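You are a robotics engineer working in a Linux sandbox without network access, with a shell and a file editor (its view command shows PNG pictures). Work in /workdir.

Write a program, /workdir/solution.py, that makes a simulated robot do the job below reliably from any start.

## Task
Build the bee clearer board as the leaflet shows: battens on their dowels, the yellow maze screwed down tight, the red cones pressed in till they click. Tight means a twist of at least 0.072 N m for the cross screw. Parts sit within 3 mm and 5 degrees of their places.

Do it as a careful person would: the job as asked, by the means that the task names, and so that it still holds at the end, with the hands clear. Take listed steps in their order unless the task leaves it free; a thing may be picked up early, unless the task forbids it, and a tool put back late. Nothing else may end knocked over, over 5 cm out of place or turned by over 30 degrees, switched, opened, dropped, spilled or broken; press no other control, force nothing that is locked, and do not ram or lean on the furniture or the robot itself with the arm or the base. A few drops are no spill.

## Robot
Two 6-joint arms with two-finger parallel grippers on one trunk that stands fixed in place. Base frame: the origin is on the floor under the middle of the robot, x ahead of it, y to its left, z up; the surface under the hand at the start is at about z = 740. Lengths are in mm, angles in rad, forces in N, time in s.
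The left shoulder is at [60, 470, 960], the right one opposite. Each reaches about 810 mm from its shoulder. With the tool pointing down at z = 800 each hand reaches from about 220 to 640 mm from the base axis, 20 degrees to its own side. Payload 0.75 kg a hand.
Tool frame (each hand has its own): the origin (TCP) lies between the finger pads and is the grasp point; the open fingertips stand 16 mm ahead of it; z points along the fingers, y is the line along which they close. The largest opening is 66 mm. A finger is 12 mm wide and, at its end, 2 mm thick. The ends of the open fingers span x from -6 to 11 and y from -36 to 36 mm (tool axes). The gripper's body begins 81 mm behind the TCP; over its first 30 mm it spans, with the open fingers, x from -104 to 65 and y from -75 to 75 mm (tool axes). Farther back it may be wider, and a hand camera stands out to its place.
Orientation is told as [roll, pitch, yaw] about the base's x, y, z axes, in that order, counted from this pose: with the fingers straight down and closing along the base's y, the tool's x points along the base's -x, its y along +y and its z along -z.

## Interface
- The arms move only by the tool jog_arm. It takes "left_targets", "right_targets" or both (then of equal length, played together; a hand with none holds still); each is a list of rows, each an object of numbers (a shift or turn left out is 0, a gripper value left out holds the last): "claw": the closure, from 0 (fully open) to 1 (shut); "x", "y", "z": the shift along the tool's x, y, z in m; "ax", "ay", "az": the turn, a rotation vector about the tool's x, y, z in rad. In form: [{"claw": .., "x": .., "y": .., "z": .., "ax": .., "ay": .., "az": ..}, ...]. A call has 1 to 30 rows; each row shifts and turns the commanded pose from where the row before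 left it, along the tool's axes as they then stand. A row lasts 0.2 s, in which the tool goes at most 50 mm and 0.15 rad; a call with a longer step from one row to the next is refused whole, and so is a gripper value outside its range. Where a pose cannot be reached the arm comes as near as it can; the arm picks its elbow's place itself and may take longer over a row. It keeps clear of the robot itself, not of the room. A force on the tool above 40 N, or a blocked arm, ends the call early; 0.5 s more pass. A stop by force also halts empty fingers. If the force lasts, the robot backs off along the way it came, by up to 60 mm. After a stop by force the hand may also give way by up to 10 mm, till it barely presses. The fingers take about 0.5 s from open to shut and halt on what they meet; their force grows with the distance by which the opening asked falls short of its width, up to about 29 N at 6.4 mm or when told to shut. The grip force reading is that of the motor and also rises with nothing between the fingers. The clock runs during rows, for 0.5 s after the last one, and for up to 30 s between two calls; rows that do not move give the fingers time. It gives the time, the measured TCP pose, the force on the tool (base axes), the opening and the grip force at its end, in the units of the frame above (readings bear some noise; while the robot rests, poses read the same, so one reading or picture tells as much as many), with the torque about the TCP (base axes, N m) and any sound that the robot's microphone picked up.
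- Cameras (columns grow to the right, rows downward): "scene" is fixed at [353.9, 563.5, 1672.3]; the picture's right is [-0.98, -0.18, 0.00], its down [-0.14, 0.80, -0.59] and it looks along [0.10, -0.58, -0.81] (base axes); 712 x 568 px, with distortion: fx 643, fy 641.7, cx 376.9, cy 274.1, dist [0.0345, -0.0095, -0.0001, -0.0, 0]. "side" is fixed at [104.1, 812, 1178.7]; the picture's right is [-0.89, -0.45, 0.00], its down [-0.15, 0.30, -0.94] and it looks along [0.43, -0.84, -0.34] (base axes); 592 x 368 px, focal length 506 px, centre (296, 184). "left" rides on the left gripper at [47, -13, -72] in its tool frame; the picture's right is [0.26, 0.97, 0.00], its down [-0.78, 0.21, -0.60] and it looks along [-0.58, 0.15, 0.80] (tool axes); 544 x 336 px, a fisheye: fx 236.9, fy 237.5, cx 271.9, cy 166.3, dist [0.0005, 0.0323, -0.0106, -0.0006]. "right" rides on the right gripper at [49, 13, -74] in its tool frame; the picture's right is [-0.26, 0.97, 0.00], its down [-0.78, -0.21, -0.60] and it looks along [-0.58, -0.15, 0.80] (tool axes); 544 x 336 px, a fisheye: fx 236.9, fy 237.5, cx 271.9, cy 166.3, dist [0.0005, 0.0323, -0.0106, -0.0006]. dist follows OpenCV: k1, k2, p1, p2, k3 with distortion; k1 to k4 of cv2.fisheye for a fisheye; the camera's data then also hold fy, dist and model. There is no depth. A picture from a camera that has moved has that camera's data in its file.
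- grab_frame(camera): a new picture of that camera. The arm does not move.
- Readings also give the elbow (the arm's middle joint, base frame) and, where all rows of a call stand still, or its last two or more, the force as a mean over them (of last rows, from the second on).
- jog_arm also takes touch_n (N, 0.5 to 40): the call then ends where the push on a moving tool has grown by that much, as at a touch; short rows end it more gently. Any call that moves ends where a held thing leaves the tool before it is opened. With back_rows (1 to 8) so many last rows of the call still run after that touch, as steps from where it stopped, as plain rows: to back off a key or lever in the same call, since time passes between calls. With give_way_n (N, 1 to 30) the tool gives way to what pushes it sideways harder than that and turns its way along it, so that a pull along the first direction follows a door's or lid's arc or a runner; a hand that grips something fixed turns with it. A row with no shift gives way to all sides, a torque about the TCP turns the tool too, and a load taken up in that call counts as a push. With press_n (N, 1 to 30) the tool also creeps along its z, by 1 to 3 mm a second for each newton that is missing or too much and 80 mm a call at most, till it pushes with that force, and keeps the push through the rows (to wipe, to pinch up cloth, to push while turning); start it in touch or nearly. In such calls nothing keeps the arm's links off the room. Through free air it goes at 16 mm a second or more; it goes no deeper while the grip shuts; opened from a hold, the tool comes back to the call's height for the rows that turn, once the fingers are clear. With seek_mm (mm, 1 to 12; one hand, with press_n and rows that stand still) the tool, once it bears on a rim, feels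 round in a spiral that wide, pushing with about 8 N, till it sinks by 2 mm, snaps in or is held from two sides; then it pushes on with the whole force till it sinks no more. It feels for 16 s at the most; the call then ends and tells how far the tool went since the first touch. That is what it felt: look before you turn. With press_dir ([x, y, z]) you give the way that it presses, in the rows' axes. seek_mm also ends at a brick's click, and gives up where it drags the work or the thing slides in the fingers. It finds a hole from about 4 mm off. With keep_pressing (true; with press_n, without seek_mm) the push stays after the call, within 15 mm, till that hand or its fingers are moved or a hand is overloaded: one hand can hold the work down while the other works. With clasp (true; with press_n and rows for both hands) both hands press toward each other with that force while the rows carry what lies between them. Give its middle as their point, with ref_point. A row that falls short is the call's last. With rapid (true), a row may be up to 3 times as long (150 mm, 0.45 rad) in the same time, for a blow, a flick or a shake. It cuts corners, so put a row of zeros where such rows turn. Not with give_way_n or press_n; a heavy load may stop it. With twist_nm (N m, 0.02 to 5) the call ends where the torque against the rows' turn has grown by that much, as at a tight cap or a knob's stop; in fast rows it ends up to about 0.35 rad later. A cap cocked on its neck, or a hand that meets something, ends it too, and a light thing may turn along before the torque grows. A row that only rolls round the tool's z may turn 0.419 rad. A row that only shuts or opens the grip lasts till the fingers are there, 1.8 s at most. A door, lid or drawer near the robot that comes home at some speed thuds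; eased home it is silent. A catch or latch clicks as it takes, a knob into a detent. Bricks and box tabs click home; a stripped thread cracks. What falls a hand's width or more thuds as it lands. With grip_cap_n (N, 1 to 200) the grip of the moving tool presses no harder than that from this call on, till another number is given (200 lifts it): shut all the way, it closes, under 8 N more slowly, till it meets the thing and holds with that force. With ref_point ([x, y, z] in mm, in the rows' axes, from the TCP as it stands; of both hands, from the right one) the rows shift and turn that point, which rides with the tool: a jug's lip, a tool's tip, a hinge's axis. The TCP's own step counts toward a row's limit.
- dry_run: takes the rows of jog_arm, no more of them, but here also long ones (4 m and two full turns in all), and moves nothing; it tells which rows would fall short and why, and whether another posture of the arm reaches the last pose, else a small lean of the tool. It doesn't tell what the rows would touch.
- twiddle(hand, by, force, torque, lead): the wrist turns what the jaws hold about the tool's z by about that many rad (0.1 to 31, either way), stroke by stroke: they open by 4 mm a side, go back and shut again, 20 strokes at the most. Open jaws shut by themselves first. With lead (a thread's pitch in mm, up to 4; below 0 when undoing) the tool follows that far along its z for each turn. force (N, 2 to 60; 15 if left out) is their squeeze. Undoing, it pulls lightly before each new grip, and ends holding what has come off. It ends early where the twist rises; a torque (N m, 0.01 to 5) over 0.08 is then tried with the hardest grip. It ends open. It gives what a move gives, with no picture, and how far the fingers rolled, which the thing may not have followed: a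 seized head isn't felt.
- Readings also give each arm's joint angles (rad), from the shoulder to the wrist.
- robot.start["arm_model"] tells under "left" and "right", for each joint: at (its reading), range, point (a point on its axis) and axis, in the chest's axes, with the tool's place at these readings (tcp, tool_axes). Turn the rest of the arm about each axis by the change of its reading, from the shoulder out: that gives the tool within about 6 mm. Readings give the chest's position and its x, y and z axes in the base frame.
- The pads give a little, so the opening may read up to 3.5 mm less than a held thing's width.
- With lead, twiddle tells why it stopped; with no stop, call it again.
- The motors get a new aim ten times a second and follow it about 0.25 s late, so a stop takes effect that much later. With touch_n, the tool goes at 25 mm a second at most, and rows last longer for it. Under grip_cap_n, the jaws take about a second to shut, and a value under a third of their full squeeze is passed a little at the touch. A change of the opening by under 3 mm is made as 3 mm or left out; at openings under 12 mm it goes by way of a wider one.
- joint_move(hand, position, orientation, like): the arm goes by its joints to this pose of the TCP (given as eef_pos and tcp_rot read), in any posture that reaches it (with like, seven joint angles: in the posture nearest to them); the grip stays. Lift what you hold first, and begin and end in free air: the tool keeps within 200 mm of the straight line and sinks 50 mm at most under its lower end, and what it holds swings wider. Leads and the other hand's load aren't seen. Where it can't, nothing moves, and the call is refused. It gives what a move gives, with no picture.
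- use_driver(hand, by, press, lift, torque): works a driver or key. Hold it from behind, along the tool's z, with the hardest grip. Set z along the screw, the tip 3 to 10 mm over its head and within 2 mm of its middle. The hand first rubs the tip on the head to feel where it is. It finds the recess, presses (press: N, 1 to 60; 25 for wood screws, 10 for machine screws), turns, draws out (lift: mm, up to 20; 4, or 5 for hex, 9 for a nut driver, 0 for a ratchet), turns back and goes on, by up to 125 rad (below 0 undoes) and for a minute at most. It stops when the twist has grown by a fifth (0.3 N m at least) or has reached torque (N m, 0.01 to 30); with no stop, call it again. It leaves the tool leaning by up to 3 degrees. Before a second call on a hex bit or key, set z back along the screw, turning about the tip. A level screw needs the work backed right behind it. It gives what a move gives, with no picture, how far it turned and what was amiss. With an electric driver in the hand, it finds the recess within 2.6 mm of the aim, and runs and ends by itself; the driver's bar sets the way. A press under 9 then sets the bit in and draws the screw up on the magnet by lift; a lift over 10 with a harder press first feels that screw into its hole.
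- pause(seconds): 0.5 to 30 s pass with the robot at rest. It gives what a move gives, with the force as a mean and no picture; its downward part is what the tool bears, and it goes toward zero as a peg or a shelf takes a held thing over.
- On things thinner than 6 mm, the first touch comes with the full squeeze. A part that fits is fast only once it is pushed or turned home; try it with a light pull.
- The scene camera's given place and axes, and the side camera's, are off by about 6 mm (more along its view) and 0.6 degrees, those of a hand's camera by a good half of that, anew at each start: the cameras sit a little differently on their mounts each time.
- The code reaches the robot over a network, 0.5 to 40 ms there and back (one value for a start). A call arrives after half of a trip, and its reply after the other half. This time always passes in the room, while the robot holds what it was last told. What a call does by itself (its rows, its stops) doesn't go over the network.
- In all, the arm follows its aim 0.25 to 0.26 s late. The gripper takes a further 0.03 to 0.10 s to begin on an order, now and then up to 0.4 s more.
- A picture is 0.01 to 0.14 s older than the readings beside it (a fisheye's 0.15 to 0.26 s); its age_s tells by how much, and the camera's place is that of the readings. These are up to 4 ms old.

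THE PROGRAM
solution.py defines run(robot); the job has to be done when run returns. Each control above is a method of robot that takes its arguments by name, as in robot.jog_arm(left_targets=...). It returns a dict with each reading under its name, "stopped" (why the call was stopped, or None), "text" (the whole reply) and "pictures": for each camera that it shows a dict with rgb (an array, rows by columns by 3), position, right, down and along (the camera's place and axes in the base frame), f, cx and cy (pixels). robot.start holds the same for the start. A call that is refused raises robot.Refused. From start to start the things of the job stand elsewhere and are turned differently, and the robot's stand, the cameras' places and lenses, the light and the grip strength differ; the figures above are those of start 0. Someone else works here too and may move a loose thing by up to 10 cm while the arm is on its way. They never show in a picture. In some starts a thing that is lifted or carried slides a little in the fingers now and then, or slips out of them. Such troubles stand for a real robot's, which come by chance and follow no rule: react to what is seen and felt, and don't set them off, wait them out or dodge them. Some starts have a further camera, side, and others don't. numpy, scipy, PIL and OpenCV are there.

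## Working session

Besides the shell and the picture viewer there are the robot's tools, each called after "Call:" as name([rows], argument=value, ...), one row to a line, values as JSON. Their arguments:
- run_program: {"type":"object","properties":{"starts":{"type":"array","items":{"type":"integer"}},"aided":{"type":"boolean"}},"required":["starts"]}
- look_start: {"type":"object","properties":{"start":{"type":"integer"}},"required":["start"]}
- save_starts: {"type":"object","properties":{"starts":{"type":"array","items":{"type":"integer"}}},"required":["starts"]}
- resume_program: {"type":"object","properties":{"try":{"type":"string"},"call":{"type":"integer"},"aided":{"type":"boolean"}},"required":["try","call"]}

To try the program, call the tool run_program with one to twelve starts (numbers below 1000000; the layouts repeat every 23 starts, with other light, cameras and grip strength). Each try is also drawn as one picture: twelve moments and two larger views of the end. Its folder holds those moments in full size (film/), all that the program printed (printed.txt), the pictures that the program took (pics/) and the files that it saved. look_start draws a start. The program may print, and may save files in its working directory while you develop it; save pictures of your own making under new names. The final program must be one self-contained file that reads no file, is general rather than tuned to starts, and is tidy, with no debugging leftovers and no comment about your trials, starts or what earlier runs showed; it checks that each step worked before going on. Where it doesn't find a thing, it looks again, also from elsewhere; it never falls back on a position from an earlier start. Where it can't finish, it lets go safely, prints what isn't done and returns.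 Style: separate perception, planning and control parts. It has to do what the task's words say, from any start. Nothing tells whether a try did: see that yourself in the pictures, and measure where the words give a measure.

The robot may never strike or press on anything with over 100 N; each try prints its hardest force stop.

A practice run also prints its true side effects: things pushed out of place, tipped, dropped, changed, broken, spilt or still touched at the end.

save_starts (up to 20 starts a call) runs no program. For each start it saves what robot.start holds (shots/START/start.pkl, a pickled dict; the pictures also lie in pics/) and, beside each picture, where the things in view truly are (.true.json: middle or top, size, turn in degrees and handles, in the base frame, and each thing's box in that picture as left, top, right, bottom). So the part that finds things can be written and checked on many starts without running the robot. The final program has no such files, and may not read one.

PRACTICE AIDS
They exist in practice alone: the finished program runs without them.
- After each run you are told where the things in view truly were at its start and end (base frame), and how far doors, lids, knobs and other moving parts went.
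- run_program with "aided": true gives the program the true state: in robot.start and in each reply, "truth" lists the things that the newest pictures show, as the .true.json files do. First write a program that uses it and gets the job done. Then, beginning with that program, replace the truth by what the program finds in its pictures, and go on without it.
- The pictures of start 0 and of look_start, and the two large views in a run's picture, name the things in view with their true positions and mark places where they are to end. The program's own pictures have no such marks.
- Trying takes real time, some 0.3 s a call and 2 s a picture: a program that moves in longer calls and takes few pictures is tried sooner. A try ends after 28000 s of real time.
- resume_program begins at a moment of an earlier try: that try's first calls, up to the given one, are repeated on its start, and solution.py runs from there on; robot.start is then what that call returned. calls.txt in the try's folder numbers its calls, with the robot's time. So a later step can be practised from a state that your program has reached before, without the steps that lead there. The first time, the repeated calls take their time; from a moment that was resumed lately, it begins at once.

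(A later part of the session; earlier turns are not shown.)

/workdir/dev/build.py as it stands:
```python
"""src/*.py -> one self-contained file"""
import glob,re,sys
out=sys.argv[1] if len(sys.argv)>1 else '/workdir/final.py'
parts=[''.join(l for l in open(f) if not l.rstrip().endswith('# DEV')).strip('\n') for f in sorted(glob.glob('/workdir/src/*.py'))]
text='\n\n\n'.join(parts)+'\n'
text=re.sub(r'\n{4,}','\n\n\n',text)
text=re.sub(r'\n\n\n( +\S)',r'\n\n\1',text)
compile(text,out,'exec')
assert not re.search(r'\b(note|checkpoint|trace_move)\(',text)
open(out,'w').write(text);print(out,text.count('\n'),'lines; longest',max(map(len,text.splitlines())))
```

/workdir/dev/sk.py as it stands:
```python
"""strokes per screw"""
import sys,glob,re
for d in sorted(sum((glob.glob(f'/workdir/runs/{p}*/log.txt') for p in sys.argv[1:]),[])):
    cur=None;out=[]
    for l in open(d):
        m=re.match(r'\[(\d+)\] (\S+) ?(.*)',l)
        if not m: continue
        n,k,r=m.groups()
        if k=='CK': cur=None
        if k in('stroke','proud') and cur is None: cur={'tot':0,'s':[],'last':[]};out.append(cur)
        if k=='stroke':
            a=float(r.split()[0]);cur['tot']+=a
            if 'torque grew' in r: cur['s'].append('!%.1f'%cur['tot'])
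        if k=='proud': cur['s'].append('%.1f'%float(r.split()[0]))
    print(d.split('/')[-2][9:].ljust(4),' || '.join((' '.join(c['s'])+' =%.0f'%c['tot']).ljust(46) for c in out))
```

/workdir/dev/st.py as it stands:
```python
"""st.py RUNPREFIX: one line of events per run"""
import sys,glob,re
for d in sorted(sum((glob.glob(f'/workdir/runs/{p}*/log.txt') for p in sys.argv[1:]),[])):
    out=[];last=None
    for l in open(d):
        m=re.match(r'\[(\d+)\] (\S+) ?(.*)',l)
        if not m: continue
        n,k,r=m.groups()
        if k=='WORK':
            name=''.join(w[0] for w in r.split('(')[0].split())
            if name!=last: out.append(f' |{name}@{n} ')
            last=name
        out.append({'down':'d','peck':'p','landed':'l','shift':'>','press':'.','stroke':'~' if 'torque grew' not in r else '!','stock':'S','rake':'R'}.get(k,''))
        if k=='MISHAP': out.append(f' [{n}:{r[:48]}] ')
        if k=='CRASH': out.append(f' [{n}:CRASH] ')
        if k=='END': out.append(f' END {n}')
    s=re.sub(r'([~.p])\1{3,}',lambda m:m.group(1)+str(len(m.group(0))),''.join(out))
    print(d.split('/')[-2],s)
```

Call:
run_program(starts=[300,301,302,303,304,305,306,307,308,309,310,311])

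```text
start 300: the program ran to its end; ended at 1510 s after 865 calls; force stops 0; side effects: none; picture: runs/082_start300/film.png
truly, at the start (base frame, mm): clearer board middle [529.0, -199.0, 753.0], turned -90.0 degrees; long batten middle [285.0, -198.0, 749.0], turned -89.0 degrees; short batten middle [518.0, 97.0, 749.0], turned -3.0 degrees; long batten middle [363.0, -132.0, 749.0], turned -92.0 degrees; short batten middle [394.0, 252.0, 749.0], turned 13.0 degrees; escape maze middle [490.0, -505.0, 745.0], turned 0.0 degrees; escape cone middle [407.0, 174.0, 752.0], turned -38.0 degrees; escape cone middle [284.0, 114.0, 752.0], turned 133.0 degrees; escape cone middle [288.0, -565.0, 752.0], turned -94.0 degrees; escape cone middle [355.0, -526.0, 752.0], turned -176.0 degrees; stubby screwdriver middle [492.0, -575.0, 756.0], turned -4.0 degrees
truly, at the end (base frame, mm): clearer board middle [390.0, -126.0, 753.0], turned -90.0 degrees; long batten middle [485.0, -126.0, 758.0], turned -90.0 degrees; short batten middle [391.0, -376.0, 758.0], turned 0.0 degrees; long batten middle [295.0, -127.0, 758.0], turned -90.0 degrees; short batten middle [390.0, 124.0, 758.0], turned 0.0 degrees; escape maze middle [390.0, -126.0, 754.0], turned 90.0 degrees; escape cone middle [428.0, 44.0, 769.0], turned -69.0 degrees; escape cone middle [352.0, 44.0, 769.0], turned 84.0 degrees; escape cone middle [429.0, -296.0, 769.0], turned 42.0 degrees; escape cone middle [353.0, -296.0, 769.0], turned 90.0 degrees; cross screw middle [390.0, -196.0, 753.0], turned 52.0 degrees; cross screw middle [390.0, -56.0, 753.0], turned -127.0 degrees; scrap tray middle [495.0, 400.0, 751.0], turned -90.0 degrees; stubby screwdriver middle [492.0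, -575.0, 756.0], turned -4.0 degrees
The board is built.

start 301: the program ran to its end; ended at 1760 s after 1096 calls; force stops 0; side effects: none; picture: runs/082_start301/film.png
truly, at the start (base frame, mm): clearer board middle [643.0, -78.0, 753.0], turned -95.0 degrees; long batten middle [411.0, -155.0, 749.0], turned -90.0 degrees; short batten middle [592.0, 222.0, 749.0], turned 0.0 degrees; long batten middle [470.0, -93.0, 749.0], turned -93.0 degrees; short batten middle [584.0, 285.0, 749.0], turned 165.0 degrees; escape maze middle [581.0, -430.0, 745.0], turned -11.0 degrees; escape cone middle [625.0, 386.0, 752.0], turned -9.0 degrees; escape cone middle [406.0, 224.0, 752.0], turned -110.0 degrees; escape cone middle [447.0, -448.0, 752.0], turned 152.0 degrees; escape cone middle [419.0, -530.0, 752.0], turned 67.0 degrees; cross screw middle [717.0, -452.0, 754.0], turned -90.0 degrees
truly, at the end (base frame, mm): clearer board middle [439.0, -82.0, 753.0], turned -88.0 degrees; long batten middle [534.0, -78.0, 758.0], turned -88.0 degrees; short batten middle [447.0, -332.0, 758.0], turned -178.0 degrees; long batten middle [343.0, -85.0, 758.0], turned -88.0 degrees; short batten middle [431.0, 169.0, 758.0], turned -178.0 degrees; escape maze middle [439.0, -82.0, 754.0], turned 92.0 degrees; escape cone middle [471.0, 90.0, 769.0], turned 125.0 degrees; escape cone middle [395.0, 87.0, 769.0], turned -174.0 degrees; escape cone middle [482.0, -250.0, 769.0], turned -6.0 degrees; escape cone middle [406.0, -253.0, 769.0], turned 39.0 degrees; cross screw middle [441.0, -152.0, 753.0], turned 19.0 degrees; cross screw middle [436.0, -12.0, 753.0], turned -45.0 degrees; stubby screwdriver middle [553.0, -515.0,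 756.0], turned -2.0 degrees; scrap tray middle [595.0, 500.0, 751.0], turned -90.0 degrees
Mishap: the screw does not come down.
The board is built.

start 302: the program ran to its end; ended at 1711 s after 952 calls; force stops 0; side effects: none; picture: runs/082_start302/film.png
truly, at the start (base frame, mm): clearer board middle [576.0, -89.0, 753.0], turned -98.0 degrees; long batten middle [343.0, -114.0, 749.0], turned -94.0 degrees; short batten middle [613.0, 277.0, 749.0], turned 179.0 degrees; long batten middle [401.0, -125.0, 749.0], turned -89.0 degrees; short batten middle [548.0, 225.0, 749.0], turned 2.0 degrees; escape maze middle [520.0, -426.0, 745.0], turned -15.0 degrees; escape cone middle [398.0, 328.0, 752.0], turned -56.0 degrees; escape cone middle [398.0, 236.0, 752.0], turned 88.0 degrees; escape cone middle [357.0, -493.0, 752.0], turned -130.0 degrees; escape cone middle [764.0, -463.0, 752.0], turned -170.0 degrees
truly, at the end (base frame, mm): clearer board middle [405.0, -101.0, 753.0], turned -90.0 degrees; long batten middle [500.0, -101.0, 758.0], turned -90.0 degrees; short batten middle [406.0, -351.0, 758.0], turned 0.0 degrees; long batten middle [310.0, -102.0, 758.0], turned -90.0 degrees; short batten middle [404.0, 149.0, 758.0], turned 0.0 degrees; escape maze middle [405.0, -101.0, 754.0], turned 90.0 degrees; escape cone middle [366.0, 69.0, 769.0], turned -29.0 degrees; escape cone middle [442.0, 69.0, 769.0], turned 154.0 degrees; escape cone middle [443.0, -271.0, 769.0], turned -62.0 degrees; escape cone middle [367.0, -271.0, 769.0], turned -123.0 degrees; cross screw middle [405.0, -171.0, 753.0], turned -107.0 degrees; cross screw middle [405.0, -31.0, 753.0], turned -90.0 degrees; wing nut middle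 [476.0, 635.0, 862.0], turned -30.0 degrees; scrap tray middle [545.0, 450.0, 751.0], turned -90.0 degrees; roof board middle [505.0, 685.0, 845.0], turned -30.0 degrees; stubby screwdriver middle [586.0, -550.0, 756.0], turned 32.0 degrees
Mishap: the maze is not seen where it was.
Mishap: the screw is not seen where it was.
Mishap: the right arm cannot reach [ 760. -461.  764.].
Mishap: the right arm cannot reach [ 764. -464.  772.].
The board is built.

start 303: the program ran to its end; ended at 1534 s after 900 calls; force stops 0; side effects: none; picture: runs/082_start303/film.png
truly, at the start (base frame, mm): clearer board middle [581.0, -128.0, 753.0], turned -97.0 degrees; long batten middle [339.0, -73.0, 749.0], turned -87.0 degrees; short batten middle [533.0, 212.0, 749.0], turned 16.0 degrees; long batten middle [411.0, -119.0, 749.0], turned -91.0 degrees; short batten middle [342.0, 357.0, 749.0], turned -91.0 degrees; escape maze middle [548.0, -462.0, 745.0], turned -3.0 degrees; escape cone middle [616.0, 329.0, 752.0], turned 141.0 degrees; escape cone middle [491.0, 318.0, 752.0], turned -115.0 degrees; escape cone middle [392.0, -426.0, 752.0], turned 6.0 degrees; escape cone middle [355.0, -545.0, 752.0], turned -149.0 degrees; cross screw middle [667.0, -458.0, 754.0], turned -90.0 degrees; cross screw middle [667.0, -502.0, 754.0], turned -90.0 degrees; stubby screwdriver middle [565.0, -542.0, 756.0], turned -19.0 degrees
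truly, at the end (base frame, mm): clearer board middle [406.0, -104.0, 753.0], turned -90.0 degrees; long batten middle [501.0, -104.0, 758.0], turned -90.0 degrees; short batten middle [406.0, 146.0, 758.0], turned 0.0 degrees; long batten middle [311.0, -104.0, 758.0], turned -90.0 degrees; short batten middle [407.0, -354.0, 758.0], turned -180.0 degrees; escape maze middle [407.0, -104.0, 754.0], turned 90.0 degrees; escape cone middle [368.0, 66.0, 769.0], turned 35.0 degrees; escape cone middle [444.0, 66.0, 769.0], turned -145.0 degrees; escape cone middle [445.0, -274.0, 769.0], turned 139.0 degrees; escape cone middle [369.0, -274.0, 769.0], turned -22.0 degrees; cross screw middle [407.0, -174.0, 753.0], turned -178.0 degrees; cross screw middle [406.0, -34.0, 753.0], turned -107.0 degrees; wing nut middle [476.0, 635.0, 862.0], turned -30.0 degrees; scrap tray middle [545.0, 450.0, 751.0], turned -90.0 degrees; stubby screwdriver middle [565.0, -542.0, 756.0], turned -19.0 degrees; roof board middle [505.0, 685.0, 845.0], turned -30.0 degrees
Mishap: stopped in row 15 (left hand): the held thing left the tool; the commanded pose is now the measured one.
The board is built.

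start 304: the program ran to its end; ended at 1334 s after 758 calls; force stops 0; side effects: none; picture: runs/082_start304/film.png
truly, at the start (base frame, mm): clearer board middle [528.0, -142.0, 753.0], turned -91.0 degrees; long batten middle [282.0, -164.0, 749.0], turned -91.0 degrees; short batten middle [445.0, 167.0, 749.0], turned 176.0 degrees; long batten middle [348.0, -227.0, 749.0], turned -89.0 degrees; short batten middle [674.0, 257.0, 749.0], turned -4.0 degrees; escape maze middle [474.0, -459.0, 745.0], turned 0.0 degrees; escape cone middle [316.0, 293.0, 752.0], turned 67.0 degrees; escape cone middle [392.0, 286.0, 752.0], turned -160.0 degrees; escape cone middle [310.0, -535.0, 752.0], turned 147.0 degrees; escape cone middle [682.0, -419.0, 752.0], turned 94.0 degrees; stubby screwdriver middle [495.0, -558.0, 756.0], turned 6.0 degrees; leaflet middle [805.0, -144.0, 873.0], turned -89.0 degrees
truly, at the end (base frame, mm): clearer board middle [366.0, -122.0, 753.0], turned -92.0 degrees; long batten middle [461.0, -126.0, 758.0], turned -92.0 degrees; short batten middle [374.0, 128.0, 758.0], turned 178.0 degrees; long batten middle [271.0, -118.0, 758.0], turned -92.0 degrees; short batten middle [357.0, -372.0, 758.0], turned 178.0 degrees; escape maze middle [366.0, -122.0, 754.0], turned 88.0 degrees; escape cone middle [334.0, 49.0, 769.0], turned 70.0 degrees; escape cone middle [410.0, 47.0, 769.0], turned -124.0 degrees; escape cone middle [398.0, -293.0, 769.0], turned 39.0 degrees; escape cone middle [322.0, -290.0, 769.0], turned 138.0 degrees; cross screw middle [363.0, -192.0, 753.0], turned -138.0 degrees; cross screw middle [368.0, -52.0, 753.0], turned -170.0 degrees; wing nut middle [426.0, 635.0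, 862.0], turned -30.0 degrees; scrap tray middle [495.0, 450.0, 751.0], turned -90.0 degrees; stubby screwdriver middle [495.0, -558.0, 756.0], turned 6.0 degrees; roof board middle [455.0, 685.0, 845.0], turned -30.0 degrees
The board is built.

start 305: the program ran to its end; ended at 1449 s after 843 calls; force stops 0; side effects: none; picture: runs/082_start305/film.png
truly, at the start (base frame, mm): clearer board middle [543.0, -186.0, 753.0], turned -94.0 degrees; long batten middle [265.0, -266.0, 749.0], turned -90.0 degrees; short batten middle [551.0, 134.0, 749.0], turned 6.0 degrees; long batten middle [336.0, -134.0, 749.0], turned -87.0 degrees; short batten middle [478.0, 244.0, 749.0], turned 144.0 degrees; escape maze middle [449.0, -516.0, 745.0], turned 3.0 degrees; escape cone middle [301.0, 307.0, 752.0], turned 61.0 degrees; escape cone middle [317.0, 180.0, 752.0], turned -146.0 degrees; escape cone middle [325.0, -495.0, 752.0], turned -9.0 degrees; escape cone middle [286.0, -607.0, 752.0], turned -106.0 degrees; stubby screwdriver middle [471.0, -590.0, 756.0], turned -1.0 degrees
truly, at the end (base frame, mm): clearer board middle [375.0, -130.0, 753.0], turned -91.0 degrees; long batten middle [470.0, -131.0, 758.0], turned -91.0 degrees; short batten middle [373.0, -380.0, 758.0], turned 179.0 degrees; long batten middle [280.0, -129.0, 758.0], turned -91.0 degrees; short batten middle [378.0, 120.0, 758.0], turned 179.0 degrees; escape maze middle [376.0, -130.0, 754.0], turned 90.0 degrees; escape cone middle [415.0, 39.0, 769.0], turned 101.0 degrees; escape cone middle [339.0, 40.0, 769.0], turned 126.0 degrees; escape cone middle [411.0, -301.0, 769.0], turned -127.0 degrees; escape cone middle [335.0, -300.0, 769.0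], turned 27.0 degrees; cross screw middle [375.0, -200.0, 753.0], turned -103.0 degrees; cross screw middle [376.0, -60.0, 753.0], turned -20.0 degrees; wing nut middle [426.0, 585.0, 862.0], turned -30.0 degrees; scrap tray middle [495.0, 400.0, 751.0], turned -90.0 degrees; roof board middle [455.0, 635.0, 845.0], turned -30.0 degrees; nest board middle [455.0, 635.0, 829.0], turned -30.0 degrees
The board is built.

start 306: the program ran to its end; ended at 1324 s after 773 calls; force stops 0; side effects: none; picture: runs/082_start306/film.png
truly, at the start (base frame, mm): clearer board middle [606.0, -136.0, 753.0], turned -93.0 degrees; long batten middle [330.0, -155.0, 749.0], turned -89.0 degrees; short batten middle [557.0, 170.0, 749.0], turned 0.0 degrees; long batten middle [411.0, -127.0, 749.0], turned -98.0 degrees; short batten middle [593.0, 233.0, 749.0], turned 11.0 degrees; escape maze middle [488.0, -468.0, 745.0], turned -17.0 degrees; escape cone middle [525.0, 324.0, 752.0], turned -15.0 degrees; escape cone middle [387.0, 299.0, 752.0], turned -170.0 degrees; escape cone middle [363.0, -470.0, 752.0], turned 119.0 degrees; escape cone middle [379.0, -594.0, 752.0], turned 52.0 degrees; stubby screwdriver middle [547.0, -559.0, 756.0], turned 6.0 degrees
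truly, at the end (base frame, mm): clearer board middle [404.0, -123.0, 753.0], turned -91.0 degrees; long batten middle [498.0, -125.0, 758.0], turned -91.0 degrees; short batten middle [409.0, 126.0, 758.0], turned -1.0 degrees; long batten middle [309.0, -122.0, 758.0], turned -91.0 degrees; short batten middle [398.0, -373.0, 758.0], turned 179.0 degrees; escape maze middle [404.0, -124.0, 754.0], turned 89.0 degrees; escape cone middle [370.0, 47.0, 769.0], turned -15.0 degrees; escape cone middle [445.0, 46.0, 769.0], turned -149.0 degrees; escape cone middle [438.0, -294.0, 769.0], turned 33.0 degrees; escape cone middle [362.0, -292.0, 769.0], turned 123.0 degrees; cross screw middle [402.0, -193.0, 753.0], turned -125.0 degrees; cross screw middle [405.0, -53.0, 753.0], turned -164.0 degrees; wing nut middle [476.0, 635.0, 862.0], turned -30.0 degrees; scrap tray middle [545.0, 450.0, 751.0], turned -90.0 degrees; stubby screwdriver middle [547.0, -559.0, 756.0], turned 6.0 degrees; roof board middle [505.0, 685.0, 845.0], turned -30.0 degrees
The board is built.

start 307: the program ran to its end; ended at 1560 s after 941 calls; force stops 0; side effects: none; picture: runs/082_start307/film.png
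truly, at the start (base frame, mm): clearer board middle [602.0, -91.0, 753.0], turned -87.0 degrees; long batten middle [395.0, -59.0, 749.0], turned -92.0 degrees; short batten middle [639.0, 233.0, 749.0], turned -1.0 degrees; long batten middle [447.0, -34.0, 749.0], turned -90.0 degrees; short batten middle [607.0, 273.0, 749.0], turned 0.0 degrees; escape maze middle [562.0, -416.0, 745.0], turned -3.0 degrees; escape cone middle [574.0, 334.0, 752.0], turned 128.0 degrees; escape cone middle [463.0, 347.0, 752.0], turned 142.0 degrees; escape cone middle [518.0, -549.0, 752.0], turned 170.0 degrees; escape cone middle [407.0, -518.0, 752.0], turned -115.0 degrees; stubby screwdriver middle [580.0, -490.0, 756.0], turned 0.0 degrees
truly, at the end (base frame, mm): clearer board middle [437.0, -20.0, 753.0], turned -90.0 degrees; long batten middle [532.0, -20.0, 758.0], turned -90.0 degrees; short batten middle [436.0, 230.0, 758.0], turned 0.0 degrees; long batten middle [342.0, -20.0, 758.0], turned -90.0 degrees; short batten middle [438.0, -270.0, 758.0], turned -180.0 degrees; escape maze middle [437.0, -21.0, 754.0], turned -90.0 degrees; escape cone middle [398.0, 150.0, 769.0], turned 72.0 degrees; escape cone middle [474.0, 150.0, 769.0], turned 91.0 degrees; escape cone middle [400.0, -190.0, 769.0], turned -49.0 degrees; escape cone middle [476.0, -190.0, 769.0], turned -173.0 degrees; cross screw middle [437.0, -90.0, 753.0], turned 173.0 degrees; cross screw middle [437.0, 50.0, 753.0], turned -144.0 degrees; stubby screwdriver middle [580.0, -490.0, 756.0], turned 0.0 degrees; wing nut middle [526.0, 685.0, 862.0], turned -30.0 degrees; scrap tray middle [595.0, 500.0, 751.0], turned -90.0 degrees; roof board middle [555.0, 735.0, 845.0], turned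 -30.0 degrees
The board is built.

start 308: the program ran to its end; ended at 1509 s after 912 calls; force stops 0; side effects: none; picture: runs/082_start308/film.png
truly, at the start (base frame, mm): clearer board middle [527.0, -192.0, 753.0], turned -91.0 degrees; long batten middle [279.0, -192.0, 749.0], turned -89.0 degrees; short batten middle [487.0, 112.0, 749.0], turned -1.0 degrees; long batten middle [349.0, -138.0, 749.0], turned -91.0 degrees; short batten middle [534.0, 198.0, 749.0], turned -165.0 degrees; escape maze middle [470.0, -509.0, 745.0], turned 2.0 degrees; escape cone middle [392.0, 188.0, 752.0], turned -91.0 degrees; escape cone middle [341.0, 307.0, 752.0], turned -71.0 degrees; escape cone middle [323.0, -623.0, 752.0], turned 77.0 degrees; escape cone middle [291.0, -534.0, 752.0], turned 134.0 degrees; stubby screwdriver middle [468.0, -590.0, 756.0], turned 10.0 degrees
truly, at the end (base frame, mm): clearer board middle [393.0, -116.0, 753.0], turned -92.0 degrees; long batten middle [488.0, -118.0, 758.0], turned -92.0 degrees; short batten middle [387.0, -365.0, 758.0], turned -1.0 degrees; long batten middle [298.0, -113.0, 758.0], turned -91.0 degrees; short batten middle [400.0, 134.0, 758.0], turned 179.0 degrees; escape maze middle [393.0, -115.0, 754.0], turned 88.0 degrees; escape cone middle [435.0, 53.0, 769.0], turned -151.0 degrees; escape cone middle [360.0, 55.0, 769.0], turned 17.0 degrees; escape cone middle [427.0, -286.0, 769.0], turned -13.0 degrees; escape cone middle [351.0, -285.0, 769.0], turned -24.0 degrees; cross screw middle [391.0, -186.0, 753.0], turned -148.0 degrees; cross screw middle [395.0, -46.0, 753.0], turned -149.0 degrees; wing nut middle [426.0, 585.0, 862.0], turned -30.0 degrees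; roof board middle [455.0, 635.0, 845.0], turned -30.0 degrees; scrap tray middle [495.0, 400.0, 751.0], turned -90.0 degrees; nest board middle [455.0, 635.0, 829.0], turned -30.0 degrees
The board is built.

start 309: the program ran to its end; ended at 1401 s after 809 calls; force stops 0; side effects: none; picture: runs/082_start309/film.png
truly, at the start (base frame, mm): clearer board middle [528.0, -138.0, 753.0], turned -90.0 degrees; long batten middle [305.0, -205.0, 749.0], turned -91.0 degrees; short batten middle [510.0, 170.0, 749.0], turned -8.0 degrees; long batten middle [374.0, -87.0, 749.0], turned -90.0 degrees; short batten middle [492.0, 281.0, 749.0], turned -153.0 degrees; escape maze middle [695.0, -452.0, 745.0], turned -78.0 degrees; escape cone middle [339.0, 261.0, 752.0], turned -65.0 degrees; escape cone middle [314.0, 116.0, 752.0], turned 95.0 degrees; escape cone middle [291.0, -570.0, 752.0], turned 146.0 degrees; escape cone middle [390.0, -564.0, 752.0], turned -62.0 degrees; cross screw middle [617.0, -458.0, 754.0], turned -90.0 degrees; stubby screwdriver middle [467.0, -449.0, 756.0], turned 13.0 degrees
truly, at the end (base frame, mm): clearer board middle [392.0, -124.0, 753.0], turned -92.0 degrees; long batten middle [486.0, -127.0, 758.0], turned -92.0 degrees; short batten middle [400.0, 126.0, 758.0], turned -2.0 degrees; long batten middle [297.0, -121.0, 758.0], turned -92.0 degrees; short batten middle [383.0, -374.0, 758.0], turned -2.0 degrees; escape maze middle [392.0, -124.0, 754.0], turned 88.0 degrees; escape cone middle [436.0, 44.0, 769.0], turned -133.0 degrees; escape cone middle [360.0, 47.0, 769.0], turned 18.0 degrees; escape cone middle [348.0, -293.0, 769.0], turned 39.0 degrees; escape cone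 middle [423.0, -295.0, 769.0], turned 3.0 degrees; cross screw middle [389.0, -194.0, 753.0], turned -69.0 degrees; cross screw middle [394.0, -54.0, 753.0], turned -49.0 degrees; stubby screwdriver middle [467.0, -449.0, 756.0], turned 13.0 degrees; wing nut middle [426.0, 635.0, 862.0], turned -30.0 degrees; scrap tray middle [495.0, 450.0, 751.0], turned -90.0 degrees; roof board middle [455.0, 685.0, 845.0], turned -30.0 degrees
The board is built.

start 310: the program ran to its end; ended at 1734 s after 1027 calls; force stops 0; side effects: none; picture: runs/082_start310/film.png
truly, at the start (base frame, mm): clearer board middle [566.0, -145.0, 753.0], turned -92.0 degrees; long batten middle [358.0, -225.0, 749.0], turned 90.0 degrees; short batten middle [645.0, 249.0, 749.0], turned 178.0 degrees; long batten middle [405.0, -137.0, 749.0], turned -92.0 degrees; short batten middle [682.0, 161.0, 749.0], turned 9.0 degrees; escape maze middle [547.0, -484.0, 745.0], turned -3.0 degrees; escape cone middle [439.0, 253.0, 752.0], turned 139.0 degrees; escape cone middle [353.0, 365.0, 752.0], turned -152.0 degrees; escape cone middle [417.0, -445.0, 752.0], turned 14.0 degrees; escape cone middle [404.0, -532.0, 752.0], turned -48.0 degrees; stubby screwdriver middle [510.0, -570.0, 756.0], turned 3.0 degrees
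truly, at the end (base frame, mm): clearer board middle [390.0, -127.0, 753.0], turned -89.0 degrees; long batten middle [485.0, -126.0, 758.0], turned 91.0 degrees; short batten middle [388.0, 123.0, 758.0], turned -180.0 degrees; long batten middle [295.0, -128.0, 758.0], turned -89.0 degrees; short batten middle [393.0, -378.0, 758.0], turned -179.0 degrees; escape maze middle [390.0, -128.0, 754.0], turned 91.0 degrees; escape cone middle [426.0, 43.0, 769.0], turned 67.0 degrees; escape cone middle [350.0, 42.0, 769.0], turned -6.0 degrees; escape cone middle [429.0, -297.0, 769.0], turned 56.0 degrees; escape cone middle [353.0, -298.0, 769.0], turned 139.0 degrees; cross screw middle [391.0, -197.0, 753.0], turned 29.0 degrees; cross screw middle [389.0, -57.0, 753.0], turned -172.0 degrees; wing nut middle [476.0, 635.0, 862.0], turned -30.0 degrees; scrap tray middle [545.0, 450.0, 751.0], turned -90.0 degrees; stubby screwdriver middle [510.0, -570.0, 756.0], turned 3.0 degrees; roof board middle [505.0, 685.0, 845.0], turned -30.0 degrees
Mishap: the short batten is not seen where it was.
The board is built.

start 311: the program ran to its end; ended at 1422 s after 827 calls; force stops 0; side effects: none; picture: runs/082_start311/film.png
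truly, at the start (base frame, mm): clearer board middle [548.0, -142.0, 753.0], turned -93.0 degrees; long batten middle [345.0, -77.0, 749.0], turned -87.0 degrees; short batten middle [609.0, 326.0, 749.0], turned 6.0 degrees; long batten middle [400.0, -135.0, 749.0], turned -90.0 degrees; short batten middle [507.0, 151.0, 749.0], turned -179.0 degrees; escape maze middle [540.0, -455.0, 745.0], turned 0.0 degrees; escape cone middle [471.0, 258.0, 752.0], turned 78.0 degrees; escape cone middle [358.0, 387.0, 752.0], turned 170.0 degrees; escape cone middle [457.0, -557.0, 752.0], turned -79.0 degrees; escape cone middle [352.0, -490.0, 752.0], turned -88.0 degrees
truly, at the end (base frame, mm): clearer board middle [406.0, -102.0, 753.0], turned -90.0 degrees; long batten middle [501.0, -102.0, 758.0], turned -90.0 degrees; short batten middle [406.0, -352.0, 758.0], turned 180.0 degrees; long batten middle [311.0, -102.0, 758.0], turned -90.0 degrees; short batten middle [407.0, 148.0, 758.0], turned 180.0 degrees; escape maze middle [406.0, -102.0, 754.0], turned 90.0 degrees; escape cone middle [445.0, 68.0, 769.0], turned -151.0 degrees; escape cone middle [369.0, 68.0, 769.0], turned 110.0 degrees; escape cone middle [444.0, -272.0, 769.0], turned 21.0 degrees; escape cone middle [368.0, -272.0, 769.0], turned 107.0 degrees; cross screw middle [406.0, -172.0, 753.0], turned -121.0 degrees; cross screw middle [406.0, -32.0, 753.0], turned -56.0 degrees; wing nut middle [476.0, 635.0, 862.0], turned -30.0 degrees; scrap tray middle [545.0, 450.0, 751.0], turned -90.0 degrees; roof board middle [505.0, 685.0, 845.0], turned -30.0 degrees; nest board middle [505.0, 685.0, 829.0], turned -30.0 degrees
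The board is built.
```

```bash
cd /workdir && python dev/build.py dev/good_082.py && python dev/st.py 082 && python dev/sk.py 082 2>&1 | cut -c1-220
```

```text
dev/good_082.py 2856 lines; longest 120
082_start300 S |nlb@46 pd>>> |flb@146 pd |lsb@176 l |rsb@207 >l |m@250 pd |rs@276 ppdd |ls@304 pdd~5!~22!~7 |c2@610 >>pdpd.. |c1@669 >>pd.. |c3@720 >>pd... |c4@768 >>pdpdpdpdpd. END 865
082_start301 S |nlb@46 pd>>> |flb@145 pd |lsb@182 l |rsb@212 >l |m@254 pd |rs@285 pdd |ls@315 pdd~7!!!!!!!!!!~~!!!!!!!!!!! [553:the screw does not come down] S~!~!!!~15!~7 |c1@821 pdpd.. |c3@853 >> |c4@885 pdpdpdpdpd... |c3@939 >>pd... |c2@989 >>pdpdpdpdpd.. END 1096
082_start302 S |nlb@46 pd> |flb@117 pd |lsb@149 l |rsb@176 >l |m@221  [223:the maze is not seen where it was] Spd |rs@277 pdd |ls@300 ppdd~~~ [367:the screw is not seen where it was] S~5!~15!~7 |c2@656 >>pd.. |c3@703 >> |c4@732 pd... |c1@758 >pd.. |c3@792 > [797:the right arm cannot reach [ 760. -461.  764.]] S> [830:the right arm cannot reach [ 764. -464.  772.]] S>>pdpd END 952
082_start303 S |nlb@46 pd>> |flb@137 pd |lsb@169 l |rsb@202 >l |m@246 pd |rs@271 ppdd |ls@301 p8dd~8!~15!~7 |c3@658 > |c4@671 pd... |c3@698 >>pd... |c2@757 >pd.. |c1@794 > [821:stopped in row 15 (left hand): the held thing le] S>pd.. END 900
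082_start304 S |nlb@50 pd> |flb@120 pd |lsb@155 l |rsb@182 >l |m@227 pd |rs@252 pppdd |ls@285 ppdd~8!~26 |c2@585 >>pd.. |c1@633 >pd... |c3@669 > |c4@686 pd... |c3@706 >pd.. END 758
082_start305 S |nlb@50 pd>> |flb@130 pd |lsb@166 l |rsb@198 >l |m@250 pd |rs@276 p4dd |ls@323 ppdd~8!~16!~7 |c1@624 >>pd.. |c3@675 > |c4@689 pd.. |c2@709 >>pd... |c3@767 >>pdpd END 843
082_start306 S |nlb@47 pd> |flb@115 pdpd |lsb@162 l |rsb@191 >l |m@232 pd |rs@257 pdd |ls@278 pdd~8!~15!~7 |c3@556 >> |c4@582 pd... |c1@607 > |c2@621 >pd.. |c1@656 >>pd.. |c3@706 >>pd.. END 773
082_start307 S |nlb@46 pdpd>> |flb@148 pd |lsb@187 l |rsb@222 >l |m@267 pdpdpdpdpdpd |rs@345 pdd |ls@364 p4dd~9!~14!!!!!!!~7 |c2@715 >>pd.. |c1@768 >>pd... |c3@823 > |c4@844 >pd.. |c3@883 >pd... END 941
082_start308 S |nlb@47 pd>> |flb@130 pd |lsb@161 l |rsb@189 >l |m@236 pd |rs@258 pdd |ls@286 pdd~6!!~!!~17!~7 |c1@606 > |c2@621 >pdpdpdpdpdpdpdpdpdpd.. |c1@737 >>pd.. |c3@795 >>pd.. |c4@848 >>pd.. END 912
082_start309 S |nlb@46 pd>> |flb@128 pd |lsb@162 l |rsb@192 >l |m@239 RSpdpd |rs@306 pdd |ls@327 p4dd~8!~15!~7 |c1@630 pd.. |c2@656 >pd.. |c4@689 >>pd.. |c3@746 >>pd... END 809
082_start310 S |nlb@50 pd> |flb@116 pd |lsb@154 l |rsb@189 > [191:the short batten is not seen where it was] SRS>l |m@300 pd |rs@328 ppdd |ls@361 p5dd!~~!!~!~~~!!!~!!!!~14!!!!!!!!!!~7 |c4@847 >pd.. |c2@885 >pd.. |c3@927 >>pd.. |c1@980 >pd.. END 1027
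082_start311 S |nlb@46 pd>> |flb@124 pdpd |lsb@171 l |rsb@202 >l |m@249 pd |rs@274 pppdd |ls@314 pppdd~9!~15!~7 |c2@616 >pd.. |c3@651 >>pd.. |c4@709 >>pdpd.. |c1@772 >pd... END 827
300  5.3 3.2 !28.6 1.9 0.5 0.6 0.4 0.3 0.0 =54      || 5.8 3.9 2.1 0.1 !42.1 -0.3 -0.1 -0.2 -0.3 =50 
301  4.9 2.5 2.6 !38.6 !38.8 0.6 !38.9 !39.0 !39.2 0.5 !39.3 !39.4 !39.5 0.7 !39.7 !39.9 0.7 0.7 !40.1 !40.3 0.9 !40.4 !40.6 !41.0 0.8 !41.2 !42.1 !42.1 0.8 !42.4 !42.5 !42.6 =43 || 0.6 !0.0 0.5 0.5 !0.3 !0.5 !2.0 0.6 0.
302  5.8 4.4 =15                                    || 4.1 0.7 !24.4 0.7 0.4 1.1 1.0 =33              || 5.3 3.6 1.6 !38.3 0.3 0.2 0.7 -0.3 =47        
303  5.7 2.9 1.7 !38.6 -0.1 -0.2 -0.2 -0.1 =47      || 5.2 3.4 2.0 !38.6 -0.7 -0.6 -0.6 -0.6 =47     
304  5.1 3.7 2.5 !38.7 -0.4 -0.1 -0.2 -0.1 =47      || 4.5 2.2 0.4 -0.0 0.2 0.6 0.7 0.7 =55          
305  6.0 3.7 2.4 !38.3 -0.4 -0.2 -0.3 -0.3 =47      || 5.4 3.9 1.7 0.2 !40.1 -0.6 -0.4 -0.6 -0.5 =48 
306  5.7 3.3 1.5 !39.5 0.3 0.1 0.2 0.4 =48          || 4.6 2.8 0.7 !38.5 0.5 0.4 0.6 0.6 =47         
307  5.5 3.3 1.4 0.9 !40.3 0.4 -0.1 0.5 0.4 =49     || 6.5 4.6 2.3 !39.6 !40.7 1.0 !41.8 !42.2 !42.6 0.9 !42.9 !43.9 0.6 0.5 0.4 0.2 =52
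308  5.8 4.0 1.9 !31.2 !32.3 0.2 !35.9 !37.8 -0.0 0.4 0.5 0.3 =46 || 4.7 3.0 1.0 -0.3 !43.2 0.3 0.3 0.2 0.3 =51    
309  5.7 3.6 2.3 !38.2 0.5 0.4 0.6 0.5 =46          || 5.0 2.9 1.5 !38.2 0.4 0.4 0.4 0.5 =46         
310  4.7 !2.5 3.6 !14.0 !19.0 4.2 !25.0 1.9 !41.0 !41.0 -0.0 !41.1 !45.2 0.1 !45.4 !46.4 !47.3 -0.1 0.8 0.1 0.2 =56 || 6.6 4.7 2.8 !36.0 !38.3 1.8 !38.6 !40.0 !40.1 1.1 !40.2 !40.5 !41.6 0.7 !42.8 !44.7 0.7 0.2 0.8 0.6 =
311  6.2 4.0 1.5 -0.2 !39.8 -0.2 -0.2 -0.3 -0.3 =48 || 6.0 4.0 0.8 !38.4 -0.6 -0.5 -0.7 -0.6 =47     
```

```bash
cd /workdir && awk -F'[][]' '$2>=792' runs/082_start302/log.txt | grep -v -E "travel|board #|find (maze|cone 0.[5-9])" | cut -c1-170; echo; awk -F'[][]' '$2>=330 && $2<=370' runs/082_start302/log.txt | grep -v -E "travel|board #" | cut -c1-150
```

```text
[792] CK t=1410 cpu=152 wall=2213
[792] WORK cone 3 (778.1 -458.3 756.3)
[792] shift cone right 11.43 (596.0 -381.4 757.0) 106.50
[795] cone #212 0.95 87 w0.93 (0.5 -0.3 1.1 -4.3 11.5 -17.3)
[797] MISHAP the right arm cannot reach [ 760. -461.  764.]
[800] CK t=1429 cpu=154 wall=2229
[827] stock #228 290.00 -607.00 board (405.8 -102.4) long  (500.8 -102.7) long  (310.8 -102.1) short (404.9 -352.4) short (406.7 147.6) screw (661.4 -480.3) screw (405.5 
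[827] CK t=1475 cpu=165 wall=2285
[827] WORK cone 3 (779.7 -459.3 756.3)
[827] shift cone right 11.30 (596.0 -381.4 757.0) 106.50
[829] cone #229 0.93 99 w0.91 (-0.2 0.7 2.8 -7.4 16.6 28.1)
[830] MISHAP the right arm cannot reach [ 764. -464.  772.]
[833] CK t=1489 cpu=166 wall=2295
[836] mount (44.1 -15.2 -70.5) 0.98
[839] mount (47.0 13.7 -75.9) 0.97
[880] stock #258 290.00 -613.00 board (401.5 -102.4) long  (496.5 -103.1) long  (306.5 -101.7) short (399.7 -352.4) short (403.3 147.6) screw (661.4 -480.3) screw (401.0 
[880] CK t=1577 cpu=191 wall=2393
[880] WORK cone 3 (772.2 -461.2 756.7)
[880] shift cone right 9.35 (596.0 -387.4 757.0) 106.50
[882] cone #259 0.93 92 w0.75 (2.4 5.4 8.0 -10.4 18.1 21.0)
[888] reached (-0.2 -1.0 0.6 -3.2 -2.7 2.7)
[889] shut 34.30 15.70
[892] shut 27.80 16.60
[895] cone #260 0.72 50 w0.54 (-0.2 -3.5 1.5 -37.4 -0.6 34.0)
[895] cone #261 0.96 70 w0.83 (-0.6 -5.5 2.1 10.2 -5.5 73.3)
[897] put (2.5 0.9 7.8 1.9 -4.6 -5.7)
[899] CK t=1613 cpu=193 wall=2422
[899] WORK cone 3 (596.0 -387.4 757.0)
[899] shift cone right 0.60 (577.7 -377.3 749.4) 16.00
[901] cone #262 0.97 99 w0.95 (3.8 -0.0 8.5 -13.4 -19.3 -6.5)
[903] reached (-1.0 -0.6 -0.9 2.1 -0.8 -1.0)
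[904] shut 27.50 18.80
[908] cone #263 0.97 68 w0.93 (0.2 -1.1 2.3 -13.4 6.8 -0.1)
[910] put (3.6 0.2 8.6 18.5 -9.6 -10.2)
[912] CK t=1638 cpu=195 wall=2442
[912] WORK cone 3 (578.0 -379.0 746.2)
[912] fit right 0.00 0.00
[914] cone #264 0.99 87 w0.98 (0.9 -2.4 5.4 -3.6 -0.8 -5.4)
[916] reached (-0.2 -0.0 -0.5 -1.2 0.4 0.7)
[917] shut 27.50 17.70
[920] cone #265 0.98 76 w0.92 (0.2 -0.7 0.4 -21.6 -10.4 -0.4)
[922] cone #267 0.99 76 w0.97 (-0.0 0.4 -0.0 8.0 0.6 0.1)
[929] peck (1.7 -0.3 0.0) (2.5 0.3 0.8)
[930] down (2.6 0.9 6.4) (-5.0 -3.3 22.4)
[933] cone #269 0.86 65 w0.79 (0.1 -0.2 -0.0 -24.3 -23.8 -0.0)
[933] cone #270 0.86 65 w0.79 (0.1 -0.1 0.5 -33.6 -28.9 -0.0)
[936] peck (-0.2 -0.2 0.0) (-0.2 0.1 -3.1)
[937] HEARD heard: snap
[937] down (0.5 0.5 1.2) (-3.0 -1.1 16.2)
[940] CK t=1684 cpu=203 wall=2494
[943] short batten #273 1.00 124 w0.95 (0.1 0.2 -0.5 10.0 -5.7 -1.1)
[943] sits short batten (0.0 0.2)
[945] short batten #275 1.00 44 w0.95 (-0.2 0.2 0.1 -1.0 3.5 0.4)
[945] sits short batten (0.2)
[948] short batten #277 0.99 105 w0.97 (0.0 -0.3 -0.6 -21.0 -6.1 4.2)
[948] sits short batten (0.3 0.3)
[950] short batten #279 0.92 43 w0.89 (0.6 -0.0 -0.2 -3.8 1.8 -0.3)
[950] sits short batten (0.6)
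[951] CK t=1708 cpu=205 wall=2513
[952] END t=1711 cpu=205 wall=2514

[331] CK t=566 cpu=80 wall=777
[335] maze #120 0.84 82 w0.78 (-0.3 0.1 -0.2 -1.5 0.4 2.0)
[335] screw #121 0.55 14 w0.38 (-0.1 0.3 0.8 -2.7 0.0 0.0)
[335] proud 5.80 5.00
[337] grip (-0.3 -0.4 -0.7)
[338] shut 7.80 27.20
[339] stroke 4.99 7.80 
[345] grip (0.2 -0.4 -1.2)
[346] shut 7.80 26.90
[347] stroke 4.98 7.80 
[353] grip (-2.4 -2.4 -2.8)
[354] shut 0.00 20.90
[358] maze #123 0.90 84 w0.87 (-0.2 0.1 -0.3 -1.6 -0.5 2.6)
[358] screw #124 0.70 18 w0.55 (-0.0 0.3 0.7 -3.0 -0.1 -0.0)
[358] proud 4.42 3.73
[360] grip (-0.2 0.2 0.7)
[361] shut 7.80 26.60
[362] stroke 4.99 7.80 
[367] maze #126 0.89 81 w0.85 (-0.1 -0.1 -0.3 -1.3 -0.5 -3.5)
[367] screw #127 0.44 12 w0.31 (-0.1 0.1 1.3 -0.6 -0.4 -0.0)
[367] MISHAP the screw is not seen where it was
[370] CK t=643 cpu=83 wall=897
```

```bash
cd /workdir && awk -F'[][]' '$2>=621 && $2<=737' runs/082_start308/log.txt | grep -v -E "travel" | cut -c1-130 | head -70; echo;  awk -F'[][]' '$2>=267 && $2<=345' runs/082_start307/log.txt | grep -E "peck|down|home|board #" | cut -c1-130
```

```text
[621] CK t=1050 cpu=75 wall=1654
[621] WORK cone 2 (422.7 192.2 757.0)
[621] shift cone left 1.22 (412.7 198.7 749.4) 16.00
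[624] cone #144 0.95 91 w0.91 (-5.0 11.2 0.3 4.6 -12.3 -176.4)
[627] reached (0.6 0.3 -0.0 0.3 -0.2 3.2)
[628] shut 27.70 19.40
[632] cone #145 1.00 76 w0.98 (-0.1 -0.7 1.3 1.6 6.7 -0.0)
[634] put (0.7 -0.3 1.0 2.6 -1.5 -0.3)
[636] CK t=1084 cpu=77 wall=1699
[636] WORK cone 2 (413.0 197.0 746.2)
[636] fit left 0.25 4.00
[638] cone #146 1.00 87 w0.98 (2.0 -2.4 0.8 -1.5 -5.8 -1.9)
[640] reached (-0.5 -0.0 -0.5 -1.2 2.4 3.2)
[641] shut 27.60 20.00
[644] cone #147 0.92 78 w0.90 (1.3 -1.2 0.0 -29.3 -41.9 0.1)
[644] board #148 0.99 141 w0.98 (0.3 0.4 -0.1 0.3 0.3 0.4)
[646] cone #149 0.92 79 w0.86 (-0.6 0.2 0.0 6.6 13.6 -0.4)
[646] board #150 0.96 133 w0.94 (0.2 0.5 -0.8 0.9 -1.9 -1.2)
[653] peck (-0.8 0.0 0.0) (0.9 -1.8 2.6)
[654] down (2.1 -3.2 8.4) (-2.2 3.0 11.0)
[657] cone #151 0.95 81 w0.88 (0.2 -0.0 -0.2 -4.5 -0.7 0.1)
[657] board #152 0.96 137 w0.94 (0.3 0.0 -0.7 -0.0 -2.3 0.2)
[659] peck (0.1 0.4 0.0) (1.1 -0.9 2.5)
[660] down (1.1 -0.9 8.4) (-1.2 1.1 14.6)
[663] cone #153 0.97 85 w0.93 (0.1 -0.0 0.1 -13.2 -20.6 0.2)
[663] board #154 0.95 135 w0.93 (0.1 0.2 -0.7 -0.0 -2.0 0.5)
[668] peck (0.2 0.2 0.0) (0.6 -0.5 2.0)
[669] down (0.1 -1.1 7.4) (-1.9 1.3 13.7)
[672] cone #155 0.97 84 w0.92 (0.0 -0.1 0.2 -13.9 -17.1 0.0)
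[672] board #156 0.96 136 w0.95 (-0.1 -0.4 -0.7 -0.3 -2.2 -0.6)
[679] peck (-0.6 1.6 0.0) (1.1 -0.2 3.1)
[680] down (2.0 -0.3 9.0) (-0.6 2.5 15.0)
[683] cone #157 0.97 80 w0.92 (-0.1 0.1 0.2 -0.2 -12.4 0.0)
[683] board #158 0.95 133 w0.92 (0.6 0.3 -0.3 0.2 -1.5 1.5)
[690] peck (-0.6 -0.1 0.0) (0.8 -1.3 2.3)
[691] down (0.8 -2.2 7.3) (-1.7 1.8 12.7)
[694] cone #159 0.96 79 w0.88 (0.1 -0.0 0.1 -10.7 -12.6 0.2)
[694] board #160 0.94 132 w0.91 (0.5 -0.7 -0.5 0.7 -1.5 -4.8)
[696] peck (0.3 0.1 0.0) (1.3 -0.5 2.7)
[697] down (3.3 -2.6 8.7) (4.3 -3.1 8.8)
[700] cone #161 1.00 83 w0.98 (0.0 0.0 0.1 -4.9 -7.1 0.1)
[700] board #162 0.96 133 w0.93 (0.3 -0.2 -0.4 1.0 -0.9 1.3)
[707] peck (0.7 -0.3 0.0) (1.6 -1.4 2.8)
[708] down (1.5 -0.6 8.8) (0.2 -0.5 13.7)
[711] cone #163 0.97 80 w0.90 (0.3 -0.1 -0.1 -2.1 -3.8 0.1)
[711] board #164 0.93 137 w0.91 (-0.5 0.1 -0.2 0.3 -1.1 -0.6)
[718] peck (0.1 -1.7 0.0) (1.5 -2.9 2.4)
[719] down (2.1 -4.7 8.5) (0.9 -3.2 6.9)
[722] cone #165 1.00 83 w0.98 (-0.3 0.1 0.1 -3.2 0.9 0.0)
[722] board #166 0.96 133 w0.94 (0.3 0.1 -0.2 -0.2 -0.8 0.3)
[724] peck (-0.3 -0.3 0.0) (1.4 -1.8 3.0)
[725] down (3.2 -2.2 8.7) (1.0 -1.8 12.8)
[728] cone #167 0.93 77 w0.80 (0.1 -0.0 0.0 -4.6 -5.7 0.1)
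[728] board #168 0.95 140 w0.93 (-0.1 0.1 -0.4 0.2 -2.0 -1.3)
[731] peck (-0.4 0.2 0.0) (-0.3 -0.3 -1.6)
[732] down (-0.6 -0.8 4.3) (-3.4 3.5 8.4)
[733] press 12 (441.5 47.5 771.4) (-3.5 3.0 14.4) False
[734] HEARD heard: snap
[734] press 17 (441.1 47.9 770.7) (2.7 -3.1 19.3) True
[737] CK t=1202 cpu=83 wall=1930
[737] WORK cone 1 (331.4 310.7 757.6)
[737] shift cone left 1.04 (336.2 313.3 757.0) 106.50

[280] board #86 0.79 171 w0.78 (-0.5 0.1 0.6 -2.7 1.8 2.5)
[282] board #88 0.79 176 w0.65 (-0.9 -0.2 0.3 -1.6 -4.1 -0.1)
[290] peck (0.1 0.3 0.0 0.1 0.4 0.0) (-0.3 1.1 0.3 -0.5 1.1 0.1)
[291] down (1.1 2.3 7.1 1.1 2.3 6.2) (-0.1 0.1 7.9)
[294] board #90 0.78 146 w0.73 (-0.2 -0.6 -1.6 -5.3 -0.2 -0.2)
[299] peck (0.1 0.1 0.0 0.3 0.2 0.0) (0.9 0.8 2.1 0.9 0.8 1.7)
[300] down (1.3 0.3 7.6 1.4 0.3 7.4) (0.0 -3.4 9.5)
[303] board #92 0.83 160 w0.69 (0.4 2.0 0.7 -0.6 -3.4 1.3)
[311] peck (1.2 0.3 0.0 1.1 0.5 0.0) (2.1 1.1 0.5 1.9 1.1 0.0)
[312] down (2.9 1.6 6.8 2.9 1.6 6.1) (-5.0 -6.1 8.3)
[315] board #94 0.80 154 w0.75 (0.2 -0.7 0.0 -2.8 1.6 2.7)
[319] peck (0.1 0.2 0.0 0.2 0.3 0.0) (0.8 1.1 0.5 0.8 1.1 0.1)
[320] down (2.4 3.0 8.0 2.9 3.0 6.9) (-0.5 -0.3 7.3)
[323] board #96 0.81 157 w0.74 (-0.1 0.5 0.4 -1.2 -1.9 -3.5)
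[327] peck (-0.2 -0.2 0.0 0.2 -0.3 0.0) (0.5 0.8 0.5 0.6 0.8 0.5)
[328] down (1.4 2.4 7.3 1.4 2.4 6.7) (-3.6 -2.8 7.9)
[331] board #98 0.77 141 w0.70 (-0.1 -1.1 0.2 -1.7 2.6 2.4)
[338] peck (0.4 -0.3 0.0 0.3 -0.2 0.0) (-0.8 -1.4 -3.1 -1.0 -1.4 -2.7)
[339] down (0.1 -1.0 -0.4 -0.1 -1.0 -0.4) (1.9 0.7 2.2)
[340] home (0.7 -1.0 -1.1 0.5 -1.0 -0.9) (-8.0 -9.3 4.6)
[344] board #99 0.90 373 w0.87 (-0.7 -1.4 -0.7 -0.8 4.0 -0.4)
```

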